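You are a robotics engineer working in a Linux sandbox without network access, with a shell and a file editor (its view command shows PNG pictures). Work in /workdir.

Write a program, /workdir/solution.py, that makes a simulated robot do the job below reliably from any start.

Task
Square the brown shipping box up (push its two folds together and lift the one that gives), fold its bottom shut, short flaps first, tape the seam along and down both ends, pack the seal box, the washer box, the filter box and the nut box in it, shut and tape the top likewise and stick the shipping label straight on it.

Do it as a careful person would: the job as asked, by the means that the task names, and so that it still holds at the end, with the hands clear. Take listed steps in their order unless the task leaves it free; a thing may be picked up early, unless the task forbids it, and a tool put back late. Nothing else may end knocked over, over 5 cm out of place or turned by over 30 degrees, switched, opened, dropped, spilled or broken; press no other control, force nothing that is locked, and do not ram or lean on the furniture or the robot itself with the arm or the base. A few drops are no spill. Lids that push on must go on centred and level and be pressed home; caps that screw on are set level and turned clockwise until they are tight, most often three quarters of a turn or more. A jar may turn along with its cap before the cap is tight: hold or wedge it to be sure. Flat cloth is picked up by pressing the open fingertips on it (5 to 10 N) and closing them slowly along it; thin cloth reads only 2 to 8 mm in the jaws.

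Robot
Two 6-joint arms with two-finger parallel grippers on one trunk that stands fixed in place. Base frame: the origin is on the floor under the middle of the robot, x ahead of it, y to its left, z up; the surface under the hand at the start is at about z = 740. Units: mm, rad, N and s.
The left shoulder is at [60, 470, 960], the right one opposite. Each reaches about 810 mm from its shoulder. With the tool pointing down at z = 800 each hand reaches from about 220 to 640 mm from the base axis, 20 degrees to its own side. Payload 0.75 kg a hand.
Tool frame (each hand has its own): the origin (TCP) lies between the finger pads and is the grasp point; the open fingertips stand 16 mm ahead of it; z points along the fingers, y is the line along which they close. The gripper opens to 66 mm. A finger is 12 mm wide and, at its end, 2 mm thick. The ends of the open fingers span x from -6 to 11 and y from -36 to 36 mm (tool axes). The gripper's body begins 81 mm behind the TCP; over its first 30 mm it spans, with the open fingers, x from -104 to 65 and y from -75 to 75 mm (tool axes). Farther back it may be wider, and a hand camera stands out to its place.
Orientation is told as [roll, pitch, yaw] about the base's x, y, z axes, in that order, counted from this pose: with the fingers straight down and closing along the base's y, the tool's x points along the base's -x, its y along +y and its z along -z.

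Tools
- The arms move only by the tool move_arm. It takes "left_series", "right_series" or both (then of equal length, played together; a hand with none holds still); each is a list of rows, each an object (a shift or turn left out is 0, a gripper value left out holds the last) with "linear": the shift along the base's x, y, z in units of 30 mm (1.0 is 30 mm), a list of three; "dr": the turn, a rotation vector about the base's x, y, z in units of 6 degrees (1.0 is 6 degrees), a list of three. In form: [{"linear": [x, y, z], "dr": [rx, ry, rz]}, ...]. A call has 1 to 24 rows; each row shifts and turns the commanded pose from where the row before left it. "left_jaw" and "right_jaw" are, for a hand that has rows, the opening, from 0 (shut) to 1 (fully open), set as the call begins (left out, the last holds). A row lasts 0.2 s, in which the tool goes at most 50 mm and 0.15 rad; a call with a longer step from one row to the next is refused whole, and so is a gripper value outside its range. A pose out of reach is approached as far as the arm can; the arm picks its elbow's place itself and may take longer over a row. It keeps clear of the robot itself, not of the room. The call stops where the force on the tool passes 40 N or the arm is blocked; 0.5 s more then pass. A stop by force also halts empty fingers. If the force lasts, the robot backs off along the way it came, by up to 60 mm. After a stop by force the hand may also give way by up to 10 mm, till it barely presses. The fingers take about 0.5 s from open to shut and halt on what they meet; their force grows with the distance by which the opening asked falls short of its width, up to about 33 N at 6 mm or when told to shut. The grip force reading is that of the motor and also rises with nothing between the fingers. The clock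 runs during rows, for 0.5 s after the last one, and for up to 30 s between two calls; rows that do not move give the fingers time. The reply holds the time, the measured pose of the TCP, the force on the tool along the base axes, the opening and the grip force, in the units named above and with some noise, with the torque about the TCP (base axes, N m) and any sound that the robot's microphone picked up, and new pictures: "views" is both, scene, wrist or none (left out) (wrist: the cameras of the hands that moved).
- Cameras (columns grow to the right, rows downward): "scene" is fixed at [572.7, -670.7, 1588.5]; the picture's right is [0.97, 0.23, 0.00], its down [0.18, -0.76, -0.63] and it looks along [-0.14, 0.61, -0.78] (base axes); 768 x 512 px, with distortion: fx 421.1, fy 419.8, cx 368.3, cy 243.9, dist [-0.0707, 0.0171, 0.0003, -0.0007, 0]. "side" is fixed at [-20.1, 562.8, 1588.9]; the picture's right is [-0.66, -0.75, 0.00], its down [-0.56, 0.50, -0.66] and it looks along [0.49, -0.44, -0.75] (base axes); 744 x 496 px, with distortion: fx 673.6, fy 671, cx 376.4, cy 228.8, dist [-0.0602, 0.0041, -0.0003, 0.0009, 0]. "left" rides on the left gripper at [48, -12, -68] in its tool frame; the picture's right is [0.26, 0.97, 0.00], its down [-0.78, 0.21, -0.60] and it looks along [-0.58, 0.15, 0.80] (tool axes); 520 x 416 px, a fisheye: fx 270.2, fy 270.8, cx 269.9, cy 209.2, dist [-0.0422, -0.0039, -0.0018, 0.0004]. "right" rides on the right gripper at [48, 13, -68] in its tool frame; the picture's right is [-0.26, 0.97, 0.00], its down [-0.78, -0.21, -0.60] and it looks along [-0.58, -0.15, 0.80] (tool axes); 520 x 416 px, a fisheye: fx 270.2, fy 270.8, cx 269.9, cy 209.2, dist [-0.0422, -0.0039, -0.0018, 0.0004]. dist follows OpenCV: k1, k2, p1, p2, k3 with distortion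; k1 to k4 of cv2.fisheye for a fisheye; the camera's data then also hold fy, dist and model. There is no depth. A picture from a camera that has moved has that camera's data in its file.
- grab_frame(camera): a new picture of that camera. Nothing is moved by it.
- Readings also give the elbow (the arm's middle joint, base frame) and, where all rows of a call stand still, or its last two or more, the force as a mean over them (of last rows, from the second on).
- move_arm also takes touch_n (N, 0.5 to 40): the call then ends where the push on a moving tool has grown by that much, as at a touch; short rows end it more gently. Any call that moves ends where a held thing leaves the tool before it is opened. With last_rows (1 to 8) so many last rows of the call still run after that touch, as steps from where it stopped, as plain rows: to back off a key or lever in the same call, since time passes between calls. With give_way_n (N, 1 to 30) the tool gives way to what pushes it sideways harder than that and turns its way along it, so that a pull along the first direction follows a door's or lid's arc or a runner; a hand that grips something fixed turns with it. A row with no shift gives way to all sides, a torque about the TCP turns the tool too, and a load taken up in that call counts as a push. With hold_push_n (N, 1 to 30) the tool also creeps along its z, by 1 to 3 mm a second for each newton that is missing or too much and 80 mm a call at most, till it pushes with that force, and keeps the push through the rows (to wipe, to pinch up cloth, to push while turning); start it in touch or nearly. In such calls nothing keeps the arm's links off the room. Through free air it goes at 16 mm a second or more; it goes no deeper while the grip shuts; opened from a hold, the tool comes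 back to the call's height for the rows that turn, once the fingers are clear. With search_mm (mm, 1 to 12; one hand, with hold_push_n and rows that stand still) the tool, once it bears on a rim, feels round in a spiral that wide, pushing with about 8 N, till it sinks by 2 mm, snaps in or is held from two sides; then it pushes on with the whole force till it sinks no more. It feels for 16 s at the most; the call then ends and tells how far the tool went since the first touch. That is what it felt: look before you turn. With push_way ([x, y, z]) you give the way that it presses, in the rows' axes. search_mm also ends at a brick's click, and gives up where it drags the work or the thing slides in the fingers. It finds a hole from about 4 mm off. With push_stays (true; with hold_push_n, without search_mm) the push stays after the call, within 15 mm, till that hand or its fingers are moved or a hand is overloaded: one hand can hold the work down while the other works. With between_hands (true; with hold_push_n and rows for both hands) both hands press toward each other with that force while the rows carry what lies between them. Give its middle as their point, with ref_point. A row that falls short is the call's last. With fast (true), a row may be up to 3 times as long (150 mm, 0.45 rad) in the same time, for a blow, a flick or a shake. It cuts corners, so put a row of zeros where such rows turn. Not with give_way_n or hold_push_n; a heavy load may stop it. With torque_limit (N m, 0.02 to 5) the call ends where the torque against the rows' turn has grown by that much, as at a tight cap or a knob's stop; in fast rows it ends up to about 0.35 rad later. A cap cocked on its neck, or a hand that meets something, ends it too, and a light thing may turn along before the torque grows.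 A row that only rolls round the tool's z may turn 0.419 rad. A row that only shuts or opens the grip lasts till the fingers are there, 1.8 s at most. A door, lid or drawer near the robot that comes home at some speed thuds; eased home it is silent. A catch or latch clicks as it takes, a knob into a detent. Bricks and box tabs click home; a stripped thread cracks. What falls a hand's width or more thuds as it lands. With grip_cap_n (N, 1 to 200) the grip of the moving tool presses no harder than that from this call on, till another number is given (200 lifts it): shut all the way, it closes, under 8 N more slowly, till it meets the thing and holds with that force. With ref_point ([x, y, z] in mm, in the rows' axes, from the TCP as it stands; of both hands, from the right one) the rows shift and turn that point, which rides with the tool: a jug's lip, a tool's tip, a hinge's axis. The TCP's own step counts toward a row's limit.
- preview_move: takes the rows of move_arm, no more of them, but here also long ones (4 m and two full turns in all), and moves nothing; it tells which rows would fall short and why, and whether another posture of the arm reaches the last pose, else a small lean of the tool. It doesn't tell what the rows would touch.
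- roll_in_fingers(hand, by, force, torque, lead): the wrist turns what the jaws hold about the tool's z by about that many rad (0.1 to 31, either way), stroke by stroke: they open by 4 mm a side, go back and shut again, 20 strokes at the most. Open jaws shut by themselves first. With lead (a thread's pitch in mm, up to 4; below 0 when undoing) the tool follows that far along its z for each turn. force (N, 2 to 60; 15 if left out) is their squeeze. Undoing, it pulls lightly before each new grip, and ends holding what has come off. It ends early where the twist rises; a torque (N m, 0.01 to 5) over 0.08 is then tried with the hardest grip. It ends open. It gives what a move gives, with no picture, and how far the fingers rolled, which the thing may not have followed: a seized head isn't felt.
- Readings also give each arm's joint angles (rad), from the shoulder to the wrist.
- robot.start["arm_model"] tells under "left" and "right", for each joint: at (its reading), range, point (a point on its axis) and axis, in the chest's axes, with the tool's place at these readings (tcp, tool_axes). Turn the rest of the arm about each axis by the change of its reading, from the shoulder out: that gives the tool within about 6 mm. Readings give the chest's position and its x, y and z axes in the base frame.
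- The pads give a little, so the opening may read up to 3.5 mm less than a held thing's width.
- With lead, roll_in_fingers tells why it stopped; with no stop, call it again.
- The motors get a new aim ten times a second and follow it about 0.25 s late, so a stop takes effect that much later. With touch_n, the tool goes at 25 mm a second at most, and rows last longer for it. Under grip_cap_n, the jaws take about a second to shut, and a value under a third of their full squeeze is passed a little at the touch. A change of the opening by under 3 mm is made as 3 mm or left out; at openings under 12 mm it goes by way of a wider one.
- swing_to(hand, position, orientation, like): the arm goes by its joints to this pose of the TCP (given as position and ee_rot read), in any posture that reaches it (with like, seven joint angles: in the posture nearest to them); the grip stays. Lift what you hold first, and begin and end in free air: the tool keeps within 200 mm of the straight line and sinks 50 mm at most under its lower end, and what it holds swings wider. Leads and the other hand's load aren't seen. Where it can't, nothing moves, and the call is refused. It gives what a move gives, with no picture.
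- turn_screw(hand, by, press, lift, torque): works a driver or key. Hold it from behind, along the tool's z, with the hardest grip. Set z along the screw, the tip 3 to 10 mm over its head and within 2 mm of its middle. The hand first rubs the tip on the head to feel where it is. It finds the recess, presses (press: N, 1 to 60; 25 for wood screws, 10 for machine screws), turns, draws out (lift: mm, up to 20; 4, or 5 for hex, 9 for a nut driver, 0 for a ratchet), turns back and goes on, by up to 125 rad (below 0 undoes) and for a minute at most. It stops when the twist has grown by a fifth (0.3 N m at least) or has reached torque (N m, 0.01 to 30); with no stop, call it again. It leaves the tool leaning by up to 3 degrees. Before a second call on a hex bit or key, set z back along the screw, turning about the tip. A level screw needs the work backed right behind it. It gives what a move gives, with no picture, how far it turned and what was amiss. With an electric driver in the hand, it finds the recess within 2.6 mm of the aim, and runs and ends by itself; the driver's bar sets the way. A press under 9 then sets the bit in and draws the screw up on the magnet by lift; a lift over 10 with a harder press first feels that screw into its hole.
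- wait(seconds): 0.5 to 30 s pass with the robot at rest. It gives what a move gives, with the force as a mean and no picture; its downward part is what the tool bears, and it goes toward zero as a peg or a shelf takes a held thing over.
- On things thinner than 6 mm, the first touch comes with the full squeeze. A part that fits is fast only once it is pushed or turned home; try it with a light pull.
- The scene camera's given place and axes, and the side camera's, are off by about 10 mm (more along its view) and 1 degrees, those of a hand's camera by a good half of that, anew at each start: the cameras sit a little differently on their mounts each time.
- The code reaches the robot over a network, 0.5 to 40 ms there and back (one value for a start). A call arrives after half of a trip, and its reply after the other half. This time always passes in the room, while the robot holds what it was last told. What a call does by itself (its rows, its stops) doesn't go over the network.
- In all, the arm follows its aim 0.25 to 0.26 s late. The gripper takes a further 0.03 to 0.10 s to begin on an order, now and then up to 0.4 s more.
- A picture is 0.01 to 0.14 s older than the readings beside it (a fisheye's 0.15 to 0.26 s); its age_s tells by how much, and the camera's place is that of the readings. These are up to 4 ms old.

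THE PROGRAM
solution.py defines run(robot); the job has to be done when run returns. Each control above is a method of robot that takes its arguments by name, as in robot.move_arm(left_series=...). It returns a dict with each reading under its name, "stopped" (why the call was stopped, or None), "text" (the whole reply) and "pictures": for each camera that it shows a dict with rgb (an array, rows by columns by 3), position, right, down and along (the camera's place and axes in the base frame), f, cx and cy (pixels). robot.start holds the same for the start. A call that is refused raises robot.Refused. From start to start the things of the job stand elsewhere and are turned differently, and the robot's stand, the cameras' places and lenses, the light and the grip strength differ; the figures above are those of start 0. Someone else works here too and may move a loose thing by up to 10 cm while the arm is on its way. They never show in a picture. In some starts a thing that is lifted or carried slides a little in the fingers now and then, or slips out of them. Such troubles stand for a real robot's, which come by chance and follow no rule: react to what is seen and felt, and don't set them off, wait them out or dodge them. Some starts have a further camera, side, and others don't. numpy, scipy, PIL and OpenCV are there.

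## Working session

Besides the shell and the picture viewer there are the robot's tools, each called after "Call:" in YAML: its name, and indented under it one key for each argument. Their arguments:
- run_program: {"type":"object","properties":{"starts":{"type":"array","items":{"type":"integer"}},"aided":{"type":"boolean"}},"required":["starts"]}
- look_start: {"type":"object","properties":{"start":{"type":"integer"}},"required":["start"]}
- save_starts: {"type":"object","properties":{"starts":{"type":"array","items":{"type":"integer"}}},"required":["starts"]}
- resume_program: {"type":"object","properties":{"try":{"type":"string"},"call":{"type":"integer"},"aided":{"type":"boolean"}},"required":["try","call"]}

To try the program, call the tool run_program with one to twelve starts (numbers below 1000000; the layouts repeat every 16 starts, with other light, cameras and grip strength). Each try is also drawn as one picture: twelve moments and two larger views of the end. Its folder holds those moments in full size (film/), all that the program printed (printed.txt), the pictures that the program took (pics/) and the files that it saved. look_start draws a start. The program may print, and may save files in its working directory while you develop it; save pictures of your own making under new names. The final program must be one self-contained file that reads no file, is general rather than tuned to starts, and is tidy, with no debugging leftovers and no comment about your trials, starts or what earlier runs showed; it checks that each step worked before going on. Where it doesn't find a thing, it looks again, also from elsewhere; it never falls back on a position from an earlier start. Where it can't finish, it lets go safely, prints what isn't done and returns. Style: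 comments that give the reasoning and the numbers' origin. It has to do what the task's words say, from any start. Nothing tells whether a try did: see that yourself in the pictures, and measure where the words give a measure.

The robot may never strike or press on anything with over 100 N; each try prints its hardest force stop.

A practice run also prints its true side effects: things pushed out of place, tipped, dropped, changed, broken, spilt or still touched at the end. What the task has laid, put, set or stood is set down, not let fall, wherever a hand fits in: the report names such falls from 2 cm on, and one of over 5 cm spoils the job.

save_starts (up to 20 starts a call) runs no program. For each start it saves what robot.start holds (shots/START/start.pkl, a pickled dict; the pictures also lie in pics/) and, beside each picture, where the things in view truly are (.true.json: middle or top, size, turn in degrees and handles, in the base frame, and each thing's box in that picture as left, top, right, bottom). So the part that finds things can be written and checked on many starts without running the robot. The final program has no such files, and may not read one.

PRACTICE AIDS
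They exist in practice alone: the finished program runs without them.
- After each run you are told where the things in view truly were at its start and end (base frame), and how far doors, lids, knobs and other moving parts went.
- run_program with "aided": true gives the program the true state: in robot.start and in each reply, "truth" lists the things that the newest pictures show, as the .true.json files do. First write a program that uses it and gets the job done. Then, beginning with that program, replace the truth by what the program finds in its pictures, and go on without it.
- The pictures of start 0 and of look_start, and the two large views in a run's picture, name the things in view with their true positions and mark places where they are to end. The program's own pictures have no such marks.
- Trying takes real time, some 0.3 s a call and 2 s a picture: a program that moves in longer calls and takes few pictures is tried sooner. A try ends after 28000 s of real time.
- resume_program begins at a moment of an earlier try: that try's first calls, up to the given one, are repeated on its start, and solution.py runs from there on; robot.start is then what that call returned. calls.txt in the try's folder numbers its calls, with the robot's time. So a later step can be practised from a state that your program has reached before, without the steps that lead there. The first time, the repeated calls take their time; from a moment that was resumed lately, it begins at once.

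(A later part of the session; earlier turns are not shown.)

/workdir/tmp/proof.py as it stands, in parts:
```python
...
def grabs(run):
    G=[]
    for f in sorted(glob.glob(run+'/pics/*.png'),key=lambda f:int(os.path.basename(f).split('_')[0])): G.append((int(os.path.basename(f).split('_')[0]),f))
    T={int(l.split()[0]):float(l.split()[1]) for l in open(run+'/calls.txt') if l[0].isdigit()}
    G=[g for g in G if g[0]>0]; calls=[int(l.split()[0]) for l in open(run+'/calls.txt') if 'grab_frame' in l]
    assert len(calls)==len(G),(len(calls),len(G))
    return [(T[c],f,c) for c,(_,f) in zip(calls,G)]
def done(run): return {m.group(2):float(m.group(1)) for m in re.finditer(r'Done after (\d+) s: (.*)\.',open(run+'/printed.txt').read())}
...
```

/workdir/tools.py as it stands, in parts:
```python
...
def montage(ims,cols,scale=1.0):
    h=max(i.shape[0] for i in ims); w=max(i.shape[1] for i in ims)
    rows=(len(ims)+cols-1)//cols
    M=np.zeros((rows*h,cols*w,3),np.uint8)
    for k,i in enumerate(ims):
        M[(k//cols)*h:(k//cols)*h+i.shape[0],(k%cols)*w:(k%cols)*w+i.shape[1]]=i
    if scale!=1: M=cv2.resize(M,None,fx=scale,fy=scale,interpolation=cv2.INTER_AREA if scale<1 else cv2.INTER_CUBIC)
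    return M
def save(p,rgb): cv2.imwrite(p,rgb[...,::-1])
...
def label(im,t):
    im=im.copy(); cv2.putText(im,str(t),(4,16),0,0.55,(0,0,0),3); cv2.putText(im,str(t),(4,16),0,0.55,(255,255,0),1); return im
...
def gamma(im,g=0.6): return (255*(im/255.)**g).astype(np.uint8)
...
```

View /workdir/tmp/v.png

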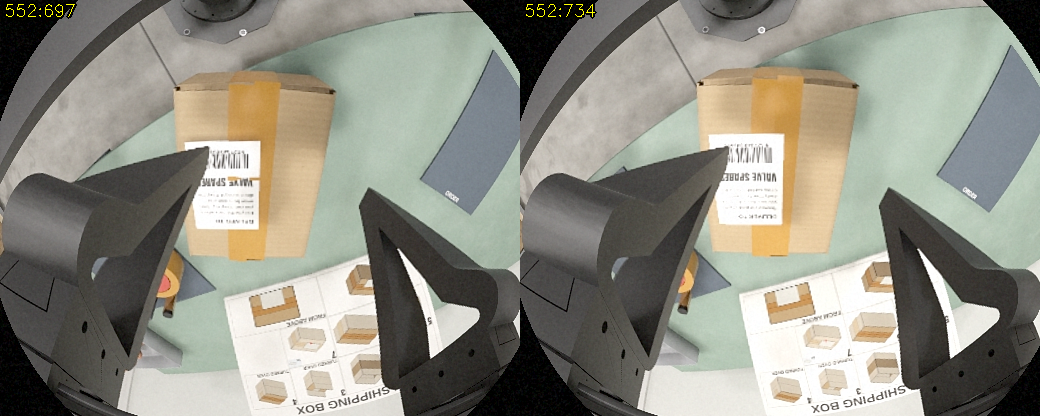

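```bash
cd /workdir && cat runs/112_start536/printed.txt; grep grab runs/112_start536/calls.txt | tail -42 | tr '\n' ';'; cat tmp/pk.py; cat src/taping.py | sed -n 1,400p
```

```text
Done after 28 s: find the box and the tape gun.
Snag: the box has got away from the left fingertip.
Done after 226 s: square the box up.
Done after 252 s: stand it bottom up.
Done after 347 s: fold the bottom shut.
Done after 469 s: tape the bottom.
Done after 537 s: turn the box over.
Done after 724 s: pack the four small boxes.
Done after 847 s: fold the top shut.
Snag: stopped in row 5 (right hand): the held thing left the tool; the commanded pose is now the measured one.
Done after 1262 s: tape the top.
Done after 1371 s: stick the label on.
669 886.5 s grab_frame;709 952.6 s grab_frame;720 969.4 s grab_frame;724 974.1 s grab_frame;725 974.1 s grab_frame;728 977.5 s grab_frame;729 977.5 s grab_frame;737 987.7 s grab_frame;740 990.7 s grab_frame;746 999.5 s grab_frame;755 1015.0 s grab_frame;756 1015.0 s grab_frame;797 1084.0 s grab_frame;808 1100.8 s grab_frame;812 1105.4 s grab_frame;813 1105.5 s grab_frame;816 1108.7 s grab_frame;817 1108.7 s grab_frame;827 1120.0 s grab_frame;830 1122.7 s grab_frame;834 1130.5 s grab_frame;844 1146.4 s grab_frame;848 1154.0 s grab_frame;858 1170.2 s grab_frame;859 1170.2 s grab_frame;900 1237.3 s grab_frame;910 1253.4 s grab_frame;914 1258.2 s grab_frame;915 1258.3 s grab_frame;918 1261.5 s grab_frame;919 1261.5 s grab_frame;923 1265.5 s grab_frame;924 1265.6 s grab_frame;927 1269.0 s grab_frame;933 1276.1 s grab_frame;944 1297.2 s grab_frame;963 1326.1 s grab_frame;964 1326.1 s grab_frame;967 1329.0 s grab_frame;1000 1368.0 s grab_frame;1001 1368.0 s grab_frame;1004 1370.8 s grab_frame;import sys
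sys.path.insert(0,'/workdir/tmp')
from proof import *
ims=[]
for a in sys.argv[3:]:
    r,cs=a.split(':'); G={c:f for t,f,c in grabs(glob.glob('/workdir/runs/*'+r)[-1] if '_' not in r else '/workdir/runs/'+r)}
    ims+=[label(cv2.resize(gamma(cv2.imread(G[int(c)])[...,::-1],0.7),None,fx=float(sys.argv[1]),fy=float(sys.argv[1]),interpolation=cv2.INTER_AREA),r[-3:]+':'+c) for c in cs.split(',')]
save('/workdir/tmp/v.png',montage(ims,int(sys.argv[2])))
from closing import *

# ---- Taping ----

# The hand on the front of the handle, in the gun's axes; farther back the gun's weight would twist it more.
GUN_GRIP = Pose([-190, 33.5, -3], tool_axes(heading(0, 52), -Y))
# The flaps' angles when they are held shut, and when the long ones have sprung back.
SHUT, SPRUNG = [90, 90, 90, 90], [90, 90, 52, 52]


def gun_at(x, z, tilt, y=0.0):
    """The gun in the top's axes with its roller across the seam; at tilt 0 the handle stands straight up."""
    ahead = heading(0, 90 - tilt)
    return Pose([x, y, z], np.column_stack([ahead, np.cross(-Y, ahead), -Y]))


def hover(top, x, y=0.0):
    """The gun upright and so high that its roller clears the label feeder as it swings to or from its mat."""
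    return top @ gun_at(x, TABLE + 235 - top.p[2], 0, y)


def straddle(z, x=-82.0):
    """Open fingertips on both long flaps, astride the seam at the left end."""
    return tip_pose(vec(x, 0, z + 2.7), hand_axes(0, 63), TIP)


def side_hold(z):
    """Shut fingertips on the far flap, clear of the tape's track."""
    return tip_pose(vec(-75, 60, z), hand_axes(-60, 48, -90), TIP)


def press_flaps(job):
    """Presses both long flaps shut and measures the box again. Returns the left hand's aim."""
    rig, top = job.rig, job.box.top
    rig.travel(left=top @ straddle(95), jaws={'left': 66})
    rig.reach(left=top @ straddle(58))
    for z, force in ((25, 6), (0, 12)):
        rig.move(left=rig.loaded('left', top @ straddle(z), (-force * Z, TIP)), step=6)
    rig.note('held')
    hold = rig.aim['left']
    # The fingers lap the half open flaps by 12 mm, so in a box that is farther off than that one of them is in the gap.
    if np.any(np.greater(apart(see_box(job, SHUT, hands=['right']).top, top), (12, 4))):
        raise Snag('the box has moved under the fingers')
    return hold


def hold_flaps(job):
    for _ in range(4):
        with suppress(Snag):
            return press_flaps(job)
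        see_box(job, SPRUNG)
        fold_flaps(job)
    raise Trouble('the long flaps could not be held shut')


def gun_way(gun, grip):
    """From high up to just above the grip. Straight ahead of the shoulder the wrist would pass through its
    stretched posture on the way down, so for a gun that lies there the way begins farther left."""
    aside = max(0, -375 - gun.p[1]) * Y
    return [(gun @ grip).shifted(shift) for shift in (aside + 150 * Z, aside + 55 * Z, 55 * Z)]


def holds_gun(rig):
    """The handle is 21 mm thick, and reads more where it has twisted between the pads."""
    return 15 < rig.width('right') < 40 and rig.reply['right_grip_force'] > 15


def grasp_gun(job):
    rig, way = job.rig, gun_way(job.gun, GUN_GRIP)
    rig.travel(right=way[0])
    rig.reach(right=way[1:], step=20)
    fit, gun = fit_gun(rig.look('right'), job.gun)
    rig.seen('the tape gun', None, fit)
    if fit.quality < 0.45 or apart(gun, job.gun)[0] > 15:
        raise Snag('the tape gun is not where it was')
    job.gun, grip = gun, gun @ GUN_GRIP
    rig.reach(right=grip.shifted(35 * Z), jaws={'right': 55})
    rig.reach(right=grip, step=10)
    rig.move(jaws={'right': 0}, rest=4, grip_cap_n=200)
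    if job.idle and (job.home is None or apart(gun, job.idle)[0] > 25):
        # Where someone else has put the gun is where it belongs from then on.
        job.home = gun
    job.idle = None
    rig.move(right=way[-1], step=12)
    if not holds_gun(rig):
        raise Snag('the tape gun is not between the fingers')
    rig.move(right=way[1::-1], step=20)


def leave_gun(job):
    rig = job.rig
    rig.anchor('right')
    rig.move(jaws={'right': 50}, rest=3)
    rig.move(right=gun_way(job.gun, GUN_GRIP)[::-1], step=20)


def take_gun(job):
    for _ in range(5):
        job.gun = see_gun(job.rig, job.gun, 300)
        try:
            return grasp_gun(job)
        except Snag:
            if holds_gun(job.rig):
                return
            leave_gun(job)
    raise Trouble('the tape gun could not be taken')


def see_grip(rig, grip, hands):
    """The hand's pose in the axes of the gun that it holds, or None if the gun's outline is not found. Its weight turns
    the gun between the pads by up to 15 degrees, and by more if it also slides out towards the fingertips."""
    views = rig.look(*hands)
    handle = rig.pose('right') @ grip.inv() @ Pose(GUN_GRIP.p)
    shape = rigid([(p - GUN_GRIP.p, yaw, half) for p, yaw, half in GUN + [TAPE_RUN]], handle)
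    sags = ((0, 0), (0, -7), (0, 7), (0, 14), (8, 10), (8, 19), (15, 15), (15, 24), (22, 20), (22, 28))
    paints = [view.warm() for view in views]
    fit = best_of(Fit(views, paints, shape, [0, 0, -slide, 0, droop, 0], [5, 1, 5, 2, 8, 1.5]) for slide, droop in sags)
    rig.seen('the grip', views, fit)
    return Pose(GUN_GRIP.p) @ adjusted(handle, fit.x).inv() @ rig.pose('right') if fit.found >= 5 + 10 * len(views) else None


class Stroke:
    """Leads the gun's roller over the box while the left hand is sent to `hold`. The soft arm trails by up to two
    centimetres under the tape's pull, so the readings are used to keep the roller on the seam."""

    def __init__(self, job, grip, hold):
        self.rig, self.top, self.grip, self.hold, self.aside = job.rig, job.box.top, grip, hold, 0.0

    def roller(self):
        return self.top.inv() @ (self.rig.pose('right') @ self.grip.inv()).p

    def hand_at(self, x, z, tilt):
        """Where the arm is too short, the handle is slewed about the roller, which gains 6 mm a degree."""
        gun = gun_at(x, z, tilt, self.aside)
        return first_in_reach('right', [self.top @ gun.turned(turn(Z, slew) @ turn(X, slew / 2), gun.p) @ self.grip
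                                        for slew in np.arange(0, 7, 0.5)])

    def roll(self, *points, step=6):
        """Through points of x, z and tilt in the top's axes; they lie inside the box by as much as the arm gives."""
        for point in points:
            # With the tape stuck on, a stop by force must not end the stroke.
            with suppress(Snag):
                if apart(self.rig.aim['left'], self.hold)[0] > 3:
                    self.rig.move(left=self.hold, step=6)
                self.rig.move(right=self.hand_at(*point), step=step)
            self.rig.gunlog(self.top, self.grip)
            if not holds_gun(self.rig):
                raise Snag('the tape gun has left the fingers')
            self.aside = np.clip(self.aside + 0.4 * (2 - self.roller()[1]), -15, 15)


def up_right_end(stroke):
    """The roller starts 57 mm down the wall. The tape takes under 2 to 3 N, and the arm gives 8 mm a newton this way,
    so the roller is sent deep into the box. It catches on the edge unless it is led well over it."""
    stroke.rig.reach(right=stroke.hand_at(148, -57, 0))
    stroke.roll((110, -57, 0), (78, -57, 0), (76, -35, 0), (78, -10, 0), (100, 12, 0))
    for more in range(5):
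        stroke.roll((92 - 4 * more, 18 + 3 * more, 5))
        if stroke.roller()[0] < 100:
            return
    raise Snag('the roller does not get over the edge')


def along_seam(stroke):
    """Halfway along, the tape holds the flaps, and the left hand gets out of its track."""
    rig, top = stroke.rig, stroke.top
    stroke.roll((80, -3, 10))
    stroke.aside -= 3
    stroke.roll((40, -6, 15), (-10, -6, 20))
    rig.move(left=top @ straddle(25, -95), step=8)
    rig.anchor('left')
    rig.move(left=top @ side_hold(30), jaws={'left': 0})
    rig.reach(left=top @ side_hold(15))
    stroke.hold = rig.loaded('left', top @ side_hold(0), (-9 * Z, TIP))
    # The more the gun leans, the more the tape's drag lifts the roller.
    stroke.roll((-50, -11, 25), (-95, -16, 32), (-125, -15, 42))


def down_left_end(stroke):
    """Past the edge the roller hangs free, and is brought to the very top of the wall before it presses on it. The gun
    leans far enough to keep its blade off the wall, and cuts the tape as it is drawn off and stood up again."""
    stroke.aside = 2.0
    stroke.roll((-143, 2, 59))
    stroke.aside = 2.0
    with suppress(Snag):
        stroke.rig.reach(right=stroke.hand_at(-143, -3, 59), step=6)
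    stroke.roll((-115, -3, 59))
    # Pressing this way twists the handle in the fingers, so it is no harder than it takes to hear the tape come off.
    for x in (-95, -87, -79, -71):
        stroke.roll((x, 1, 59))
        if stroke.roller()[2] > 9:
            raise Snag('the roller is not on the end wall')
        stroke.roll((x + 2, -22, 59))
        if stroke.rig.heard('rip'):
            break
    stroke.roll((x + 5, -48, 59))
    stroke.roll((-150, -50, 45))
    stroke.roll((-155, -20, 35), (-150, 30, 30), (-140, 75, 20), step=15)


def lay_tape(job, grip, hold):
    rig, top, stroke = job.rig, job.box.top, Stroke(job, grip, hold)
    try:
        up_right_end(stroke)
        along_seam(stroke)
        down_left_end(stroke)
        rig.move(right=top @ gun_at(-60, 75, 10, -60) @ grip, left=top @ side_hold(80).shifted(vec(-20, 40, 0)), step=20)
    except Snag:
        rig.rise(rig.aim['right'].p[2] + 75 - stroke.roller()[2], 'right')
        rig.rise(top.p[2] + 100, 'left')


def landing_way(gun, grip):
    """At a dip under 35 degrees the gripper would touch the table; a gun that hangs lower turns back as it lands."""
    grip = grip.turned(turn(Y, max(0, 35 + np.degrees(np.arcsin(grip.R[2, 2])))), grip @ TIP)
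    return gun_way(gun, grip) + [(gun @ grip).shifted(2 * Z)]


def return_gun(job, grip):
    """From anywhere at the height of `hover` back to where the gun was first taken. The arm cannot fold much closer
    than to a gun whose roller lies at x = 550."""
    rig, job.gun = job.rig, job.home.shifted(np.clip(555 - job.home.p[0], 0, 15) * X)
    rig.travel(right=landing_way(job.gun, grip)[0])
    way = landing_way(job.gun, see_grip(rig, grip, ['right']) or grip)
    rig.reach(right=way[1:3], step=20)
    rig.reach(right=way[3], step=8)
    leave_gun(job)


def stow_gun(job):
    """Sees to it that the gun lies in its place, whatever has become of it."""
    rig = job.rig
    for _ in range(4):
        try:
            if holds_gun(rig):
                rig.rise(TABLE + 235, 'right')
                return_gun(job, GUN_GRIP)
            job.gun = see_gun(rig, job.gun, 300)
            distance, angle = apart(job.gun, job.home or job.gun)
            if job.idle or distance < 32 and angle < 12:
                job.idle = job.idle or job.gun
                return
            take_gun(job)
        except Snag:
            rig.anchor('right')
    raise Trouble('the tape gun could not be put back')


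def tape_track(view, stations, across):
    """For each station, how far beside it the tape's middle runs; nan where there is no tape. The tape is 48 mm wide
    and more orange than the board on both sides of it."""
    offsets = np.arange(-66, 67, 2.0)
    tint = sample(view.red - view.blue, view.project(stations[:, None] + offsets[:, None] * across))
    middles = np.arange(-30, 31, 2.0)
    away = offsets[:, None] - middles
    band, left, right = (part / part.sum(0) for part in (np.abs(away) < 23, np.abs(away + 31) < 6, np.abs(away - 31) < 6))
    contrast = tint @ band - np.maximum(tint @ left, tint @ right)
    return np.where(contrast.max(1) > 0.1, middles[contrast.argmax(1)], np.nan)


def taped(views, top, stations):
    """For each station on the seam's line, whether a picture shows tape that laps it by 8 mm a side."""
    return np.any([np.abs(tape_track(view, top @ stations, top.R[:, 1])) <= 16 for view in views], 0)


# Stations on the seam, the outer ones 6 mm from the box's edges.
SEAM = np.linspace(-108, 108, 11)[:, None] * X


def tape_missing(job):
    """The number of places without tape, of eleven on the seam and five on the upper 42 mm of each end."""
    rig, top = job.rig, see_box(job, SHUT, SPRUNG).top
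    views = rig.views
    rig.travel(left=vantage('left', top @ vec(-HALF_L, 0, -30), 240, -32, 64),
               right=top @ Pose([185, -30, 90], hand_axes(120, 64)))
    found = [taped(views + rig.look(*HANDS), top, SEAM)]
    for hand, view in zip(HANDS, rig.views):
        found.append(taped([view], top, -SIDE[hand] * HALF_L * X - np.linspace(10, 42, 5)[:, None] * Z))
    rig.note('tape', *[''.join('#' if v else '-' for v in f) for f in found])
    return int(np.sum(~np.concatenate(found)))


def bring_gun(job):
    """To the box's right end; returns the grip. A gun that has slid until the pads hold less than half of its 33 mm
    high handle would not stand the stroke, and is put down and taken afresh."""
    rig, top = job.rig, job.box.top
    for _ in range(3):
        take_gun(job)
        rig.travel(right=[hover(top, 160) @ GUN_GRIP, top @ gun_at(160, -20, 0) @ GUN_GRIP])
        grip = see_grip(rig, GUN_GRIP, HANDS)
        if grip and grip.p[2] < 11:
            rig.anchor('right')
            return grip
        rig.travel(right=hover(top, 160) @ GUN_GRIP)
        if holds_gun(rig):
            return_gun(job, grip or GUN_GRIP)
    raise Snag('the tape gun does not stay in the fingers')


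def run_tape(job):
    hold = hold_flaps(job)
    grip = bring_gun(job)
    job.rig.griplog(grip)
    lay_tape(job, grip, hold)
    if holds_gun(job.rig):
        job.rig.travel(right=hover(job.box.top, 140, -100) @ grip)
        return_gun(job, grip)


def tape_seam(job):
    """A strip that has run off the seam or broken off is gone over with another."""
    for allowed in (0, 0, 2, 2):
        with suppress(Snag):
            run_tape(job)
        stow_gun(job)
        if tape_missing(job) <= allowed:
            return
    raise Trouble('the tape does not cover the seam and its ends')
```

View /workdir/runs/112_start536/film.png

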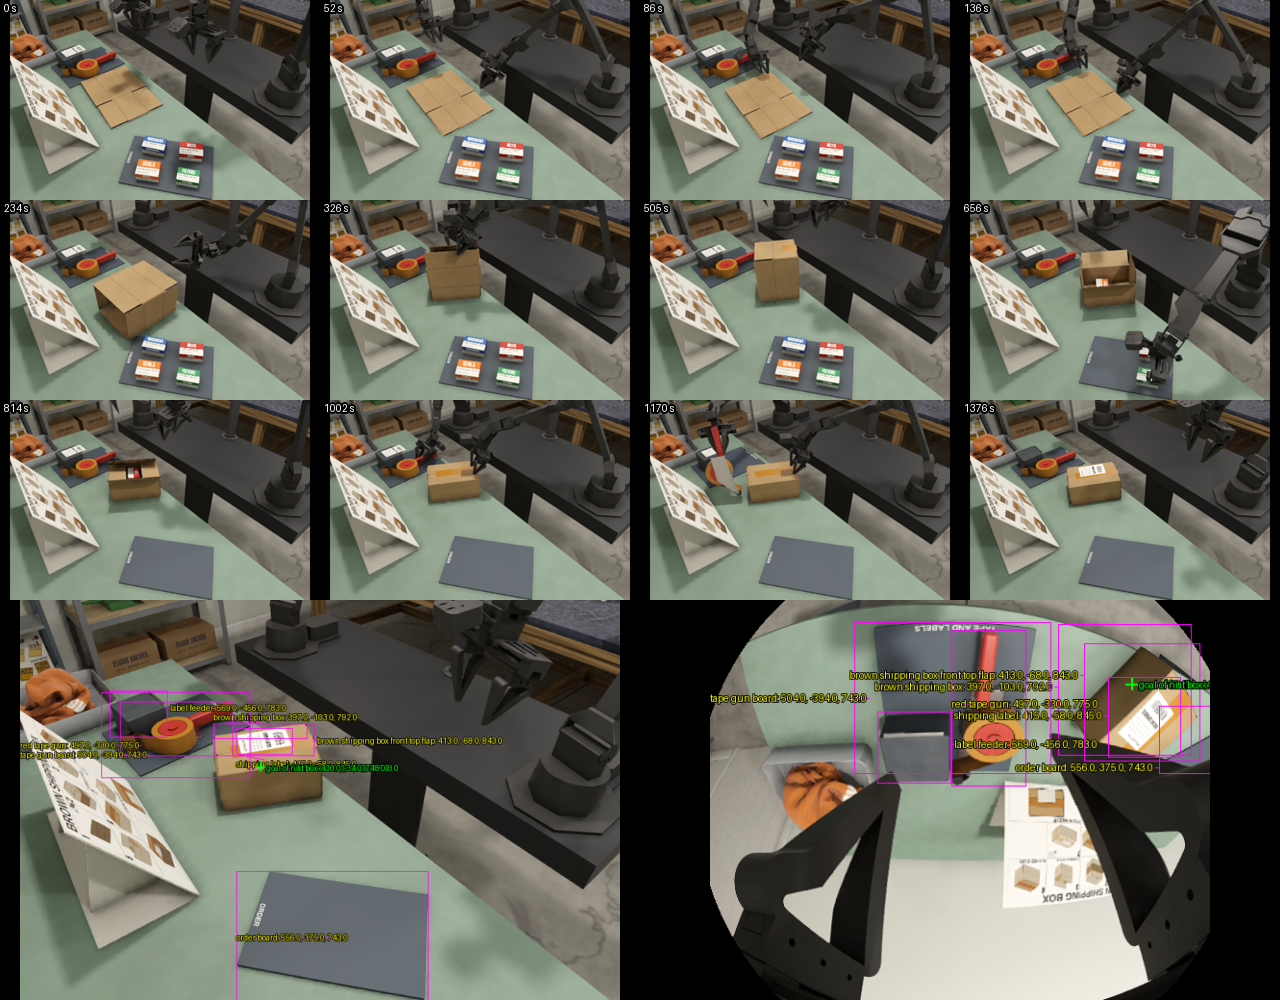

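```bash
cd /workdir && ./py tmp/pk.py 1 3 112_start536:728,729,816,817,918,919,914,915,1004
```

```text
(no output)
```

View /workdir/tmp/v.png

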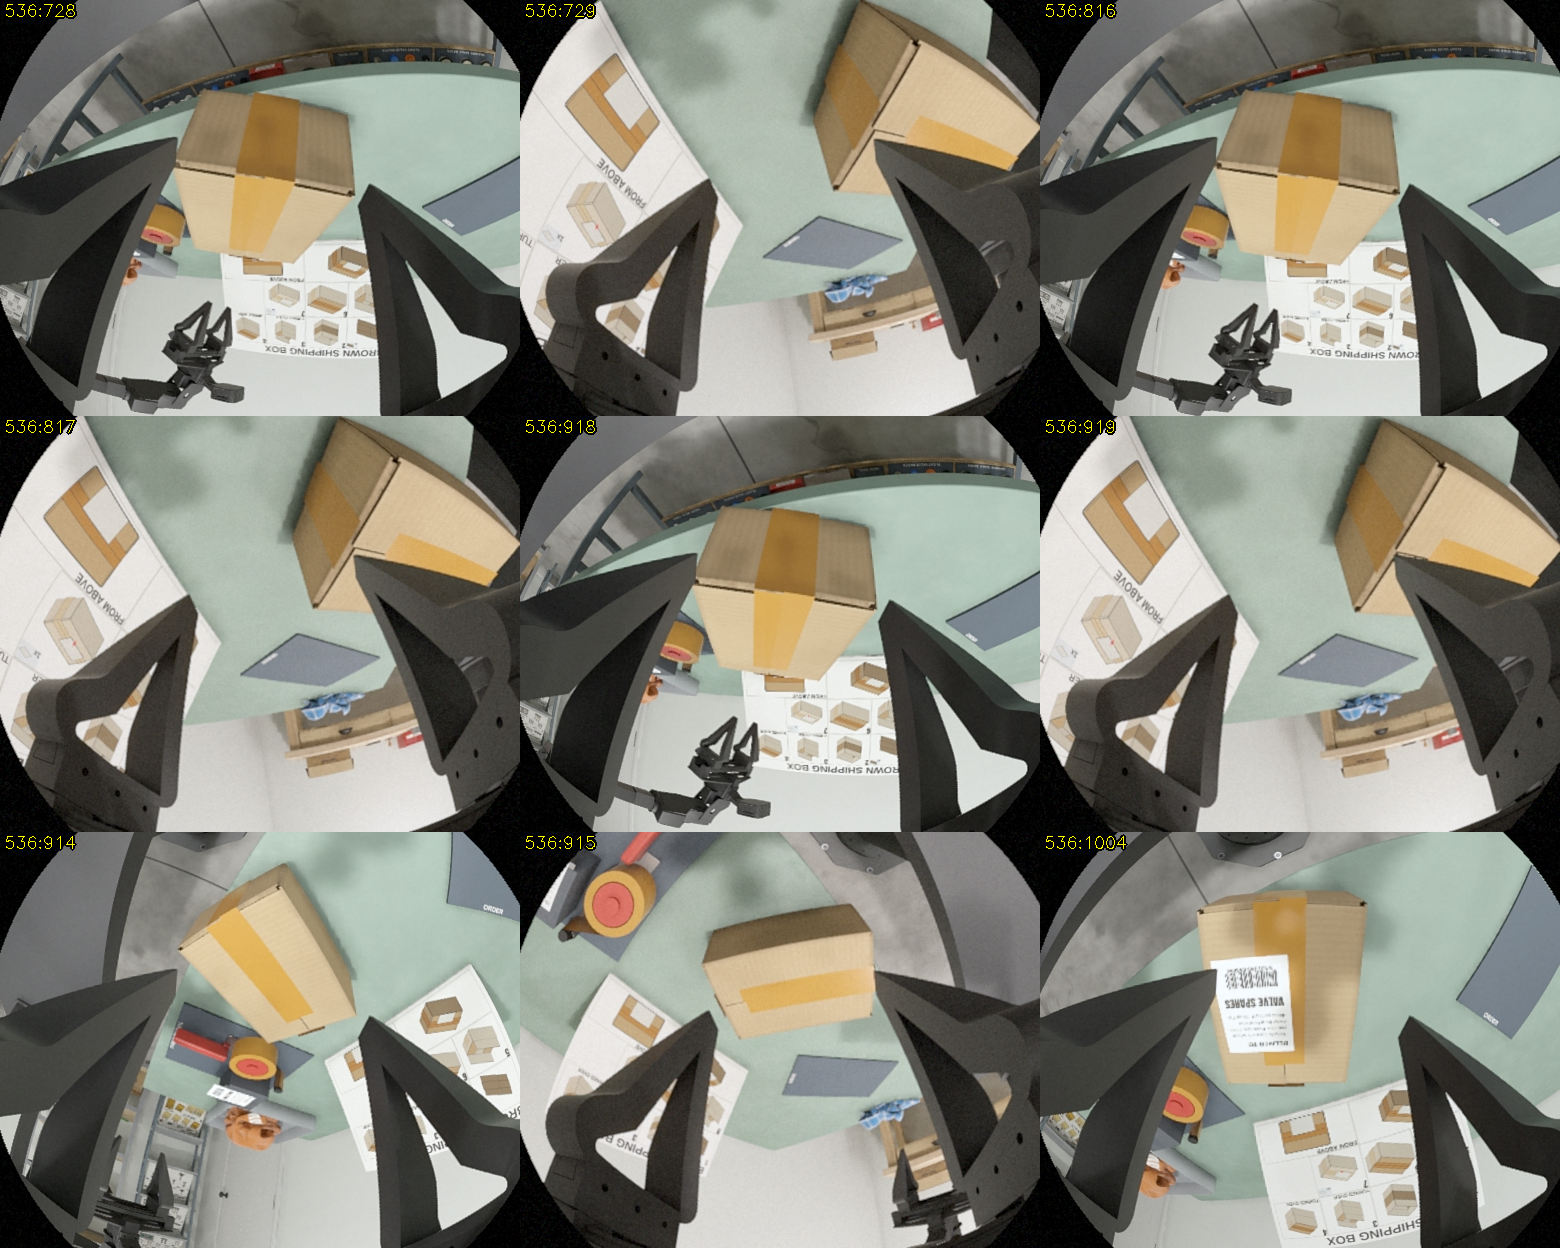

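```bash
cd /workdir && cat > tmp/edges.py <<'E'
import sys
sys.path.insert(0,'/workdir/tmp')
from proof import *
ims=[]
for run in sorted(glob.glob('/workdir/runs/112_*')):
    G,D=grabs(run),done(run)
    for k in ('tape the bottom','tape the top'):
        l,r=[f for t,f,c in G if t<=D[k]+0.6][-2:]
        ims.append(label(gamma(cv2.imread(l)[...,::-1],0.7)[60:270,155:365].copy(),run[-3:]+k[9]+'L'))
        ims.append(label(gamma(cv2.imread(r)[...,::-1],0.7)[0:210,270:480].copy(),run[-3:]+k[9]+'R'))
save('/workdir/tmp/v.png',montage(ims,8))
E
./py tmp/edges.py; grep -H -v '^Done' runs/112_*/printed.txt; cmp solution.py runs/112_start552/solution.py && echo "solution.py is the version that was run"
```

```text
runs/112_start536/printed.txt:Snag: the box has got away from the left fingertip.
runs/112_start536/printed.txt:Snag: stopped in row 5 (right hand): the held thing left the tool; the commanded pose is now the measured one.
runs/112_start550/printed.txt:Snag: the washer box is not in the fingers.
runs/112_start550/printed.txt:Snag: stopped in row 5 (left hand): the held thing left the tool; the commanded pose is now the measured one.
runs/112_start552/printed.txt:Stopped: the label does not lie flat and straight on the box. Not done: stick the label on.
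runs/112_start557/printed.txt:Snag: the box has got away from the left fingertip.
runs/112_start558/printed.txt:Snag: stopped in row 4 (left hand): the held thing left the tool; the commanded pose is now the measured one.
solution.py is the version that was run
```

View /workdir/tmp/v.png

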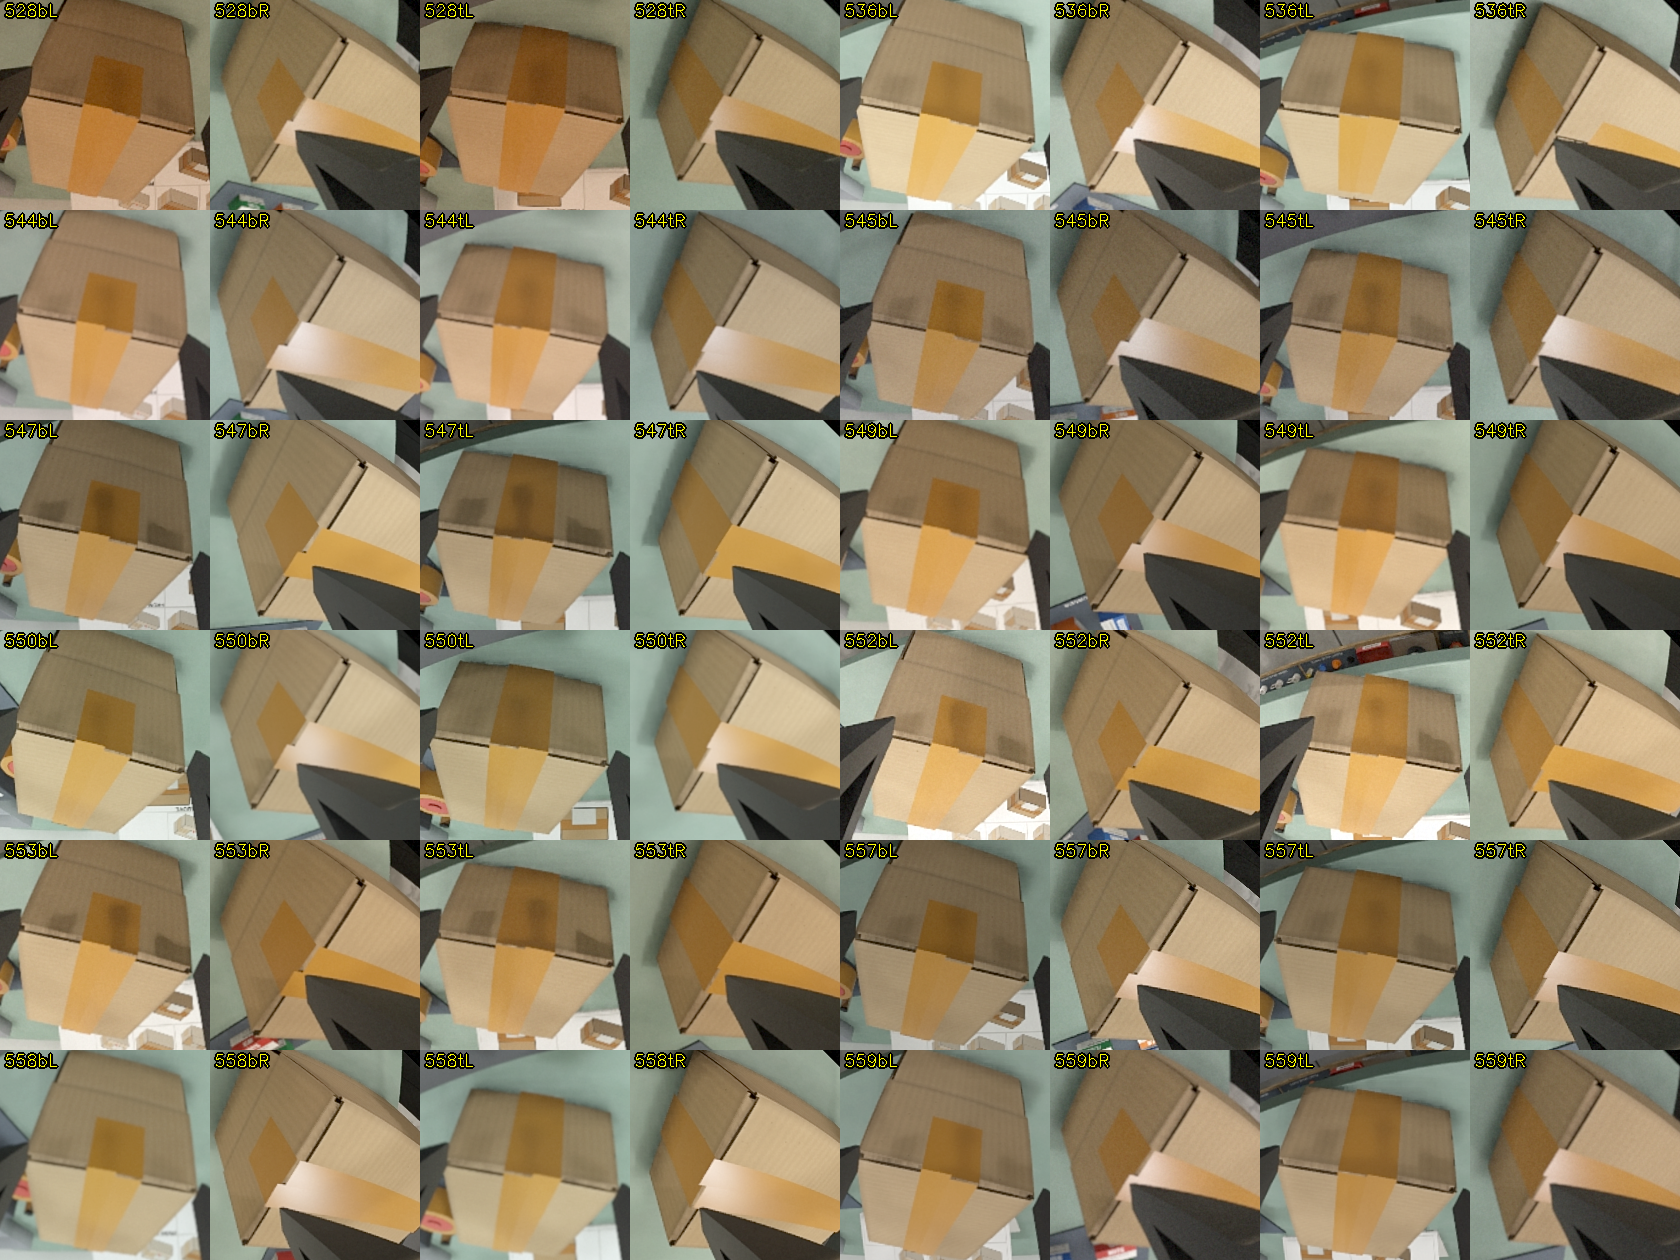

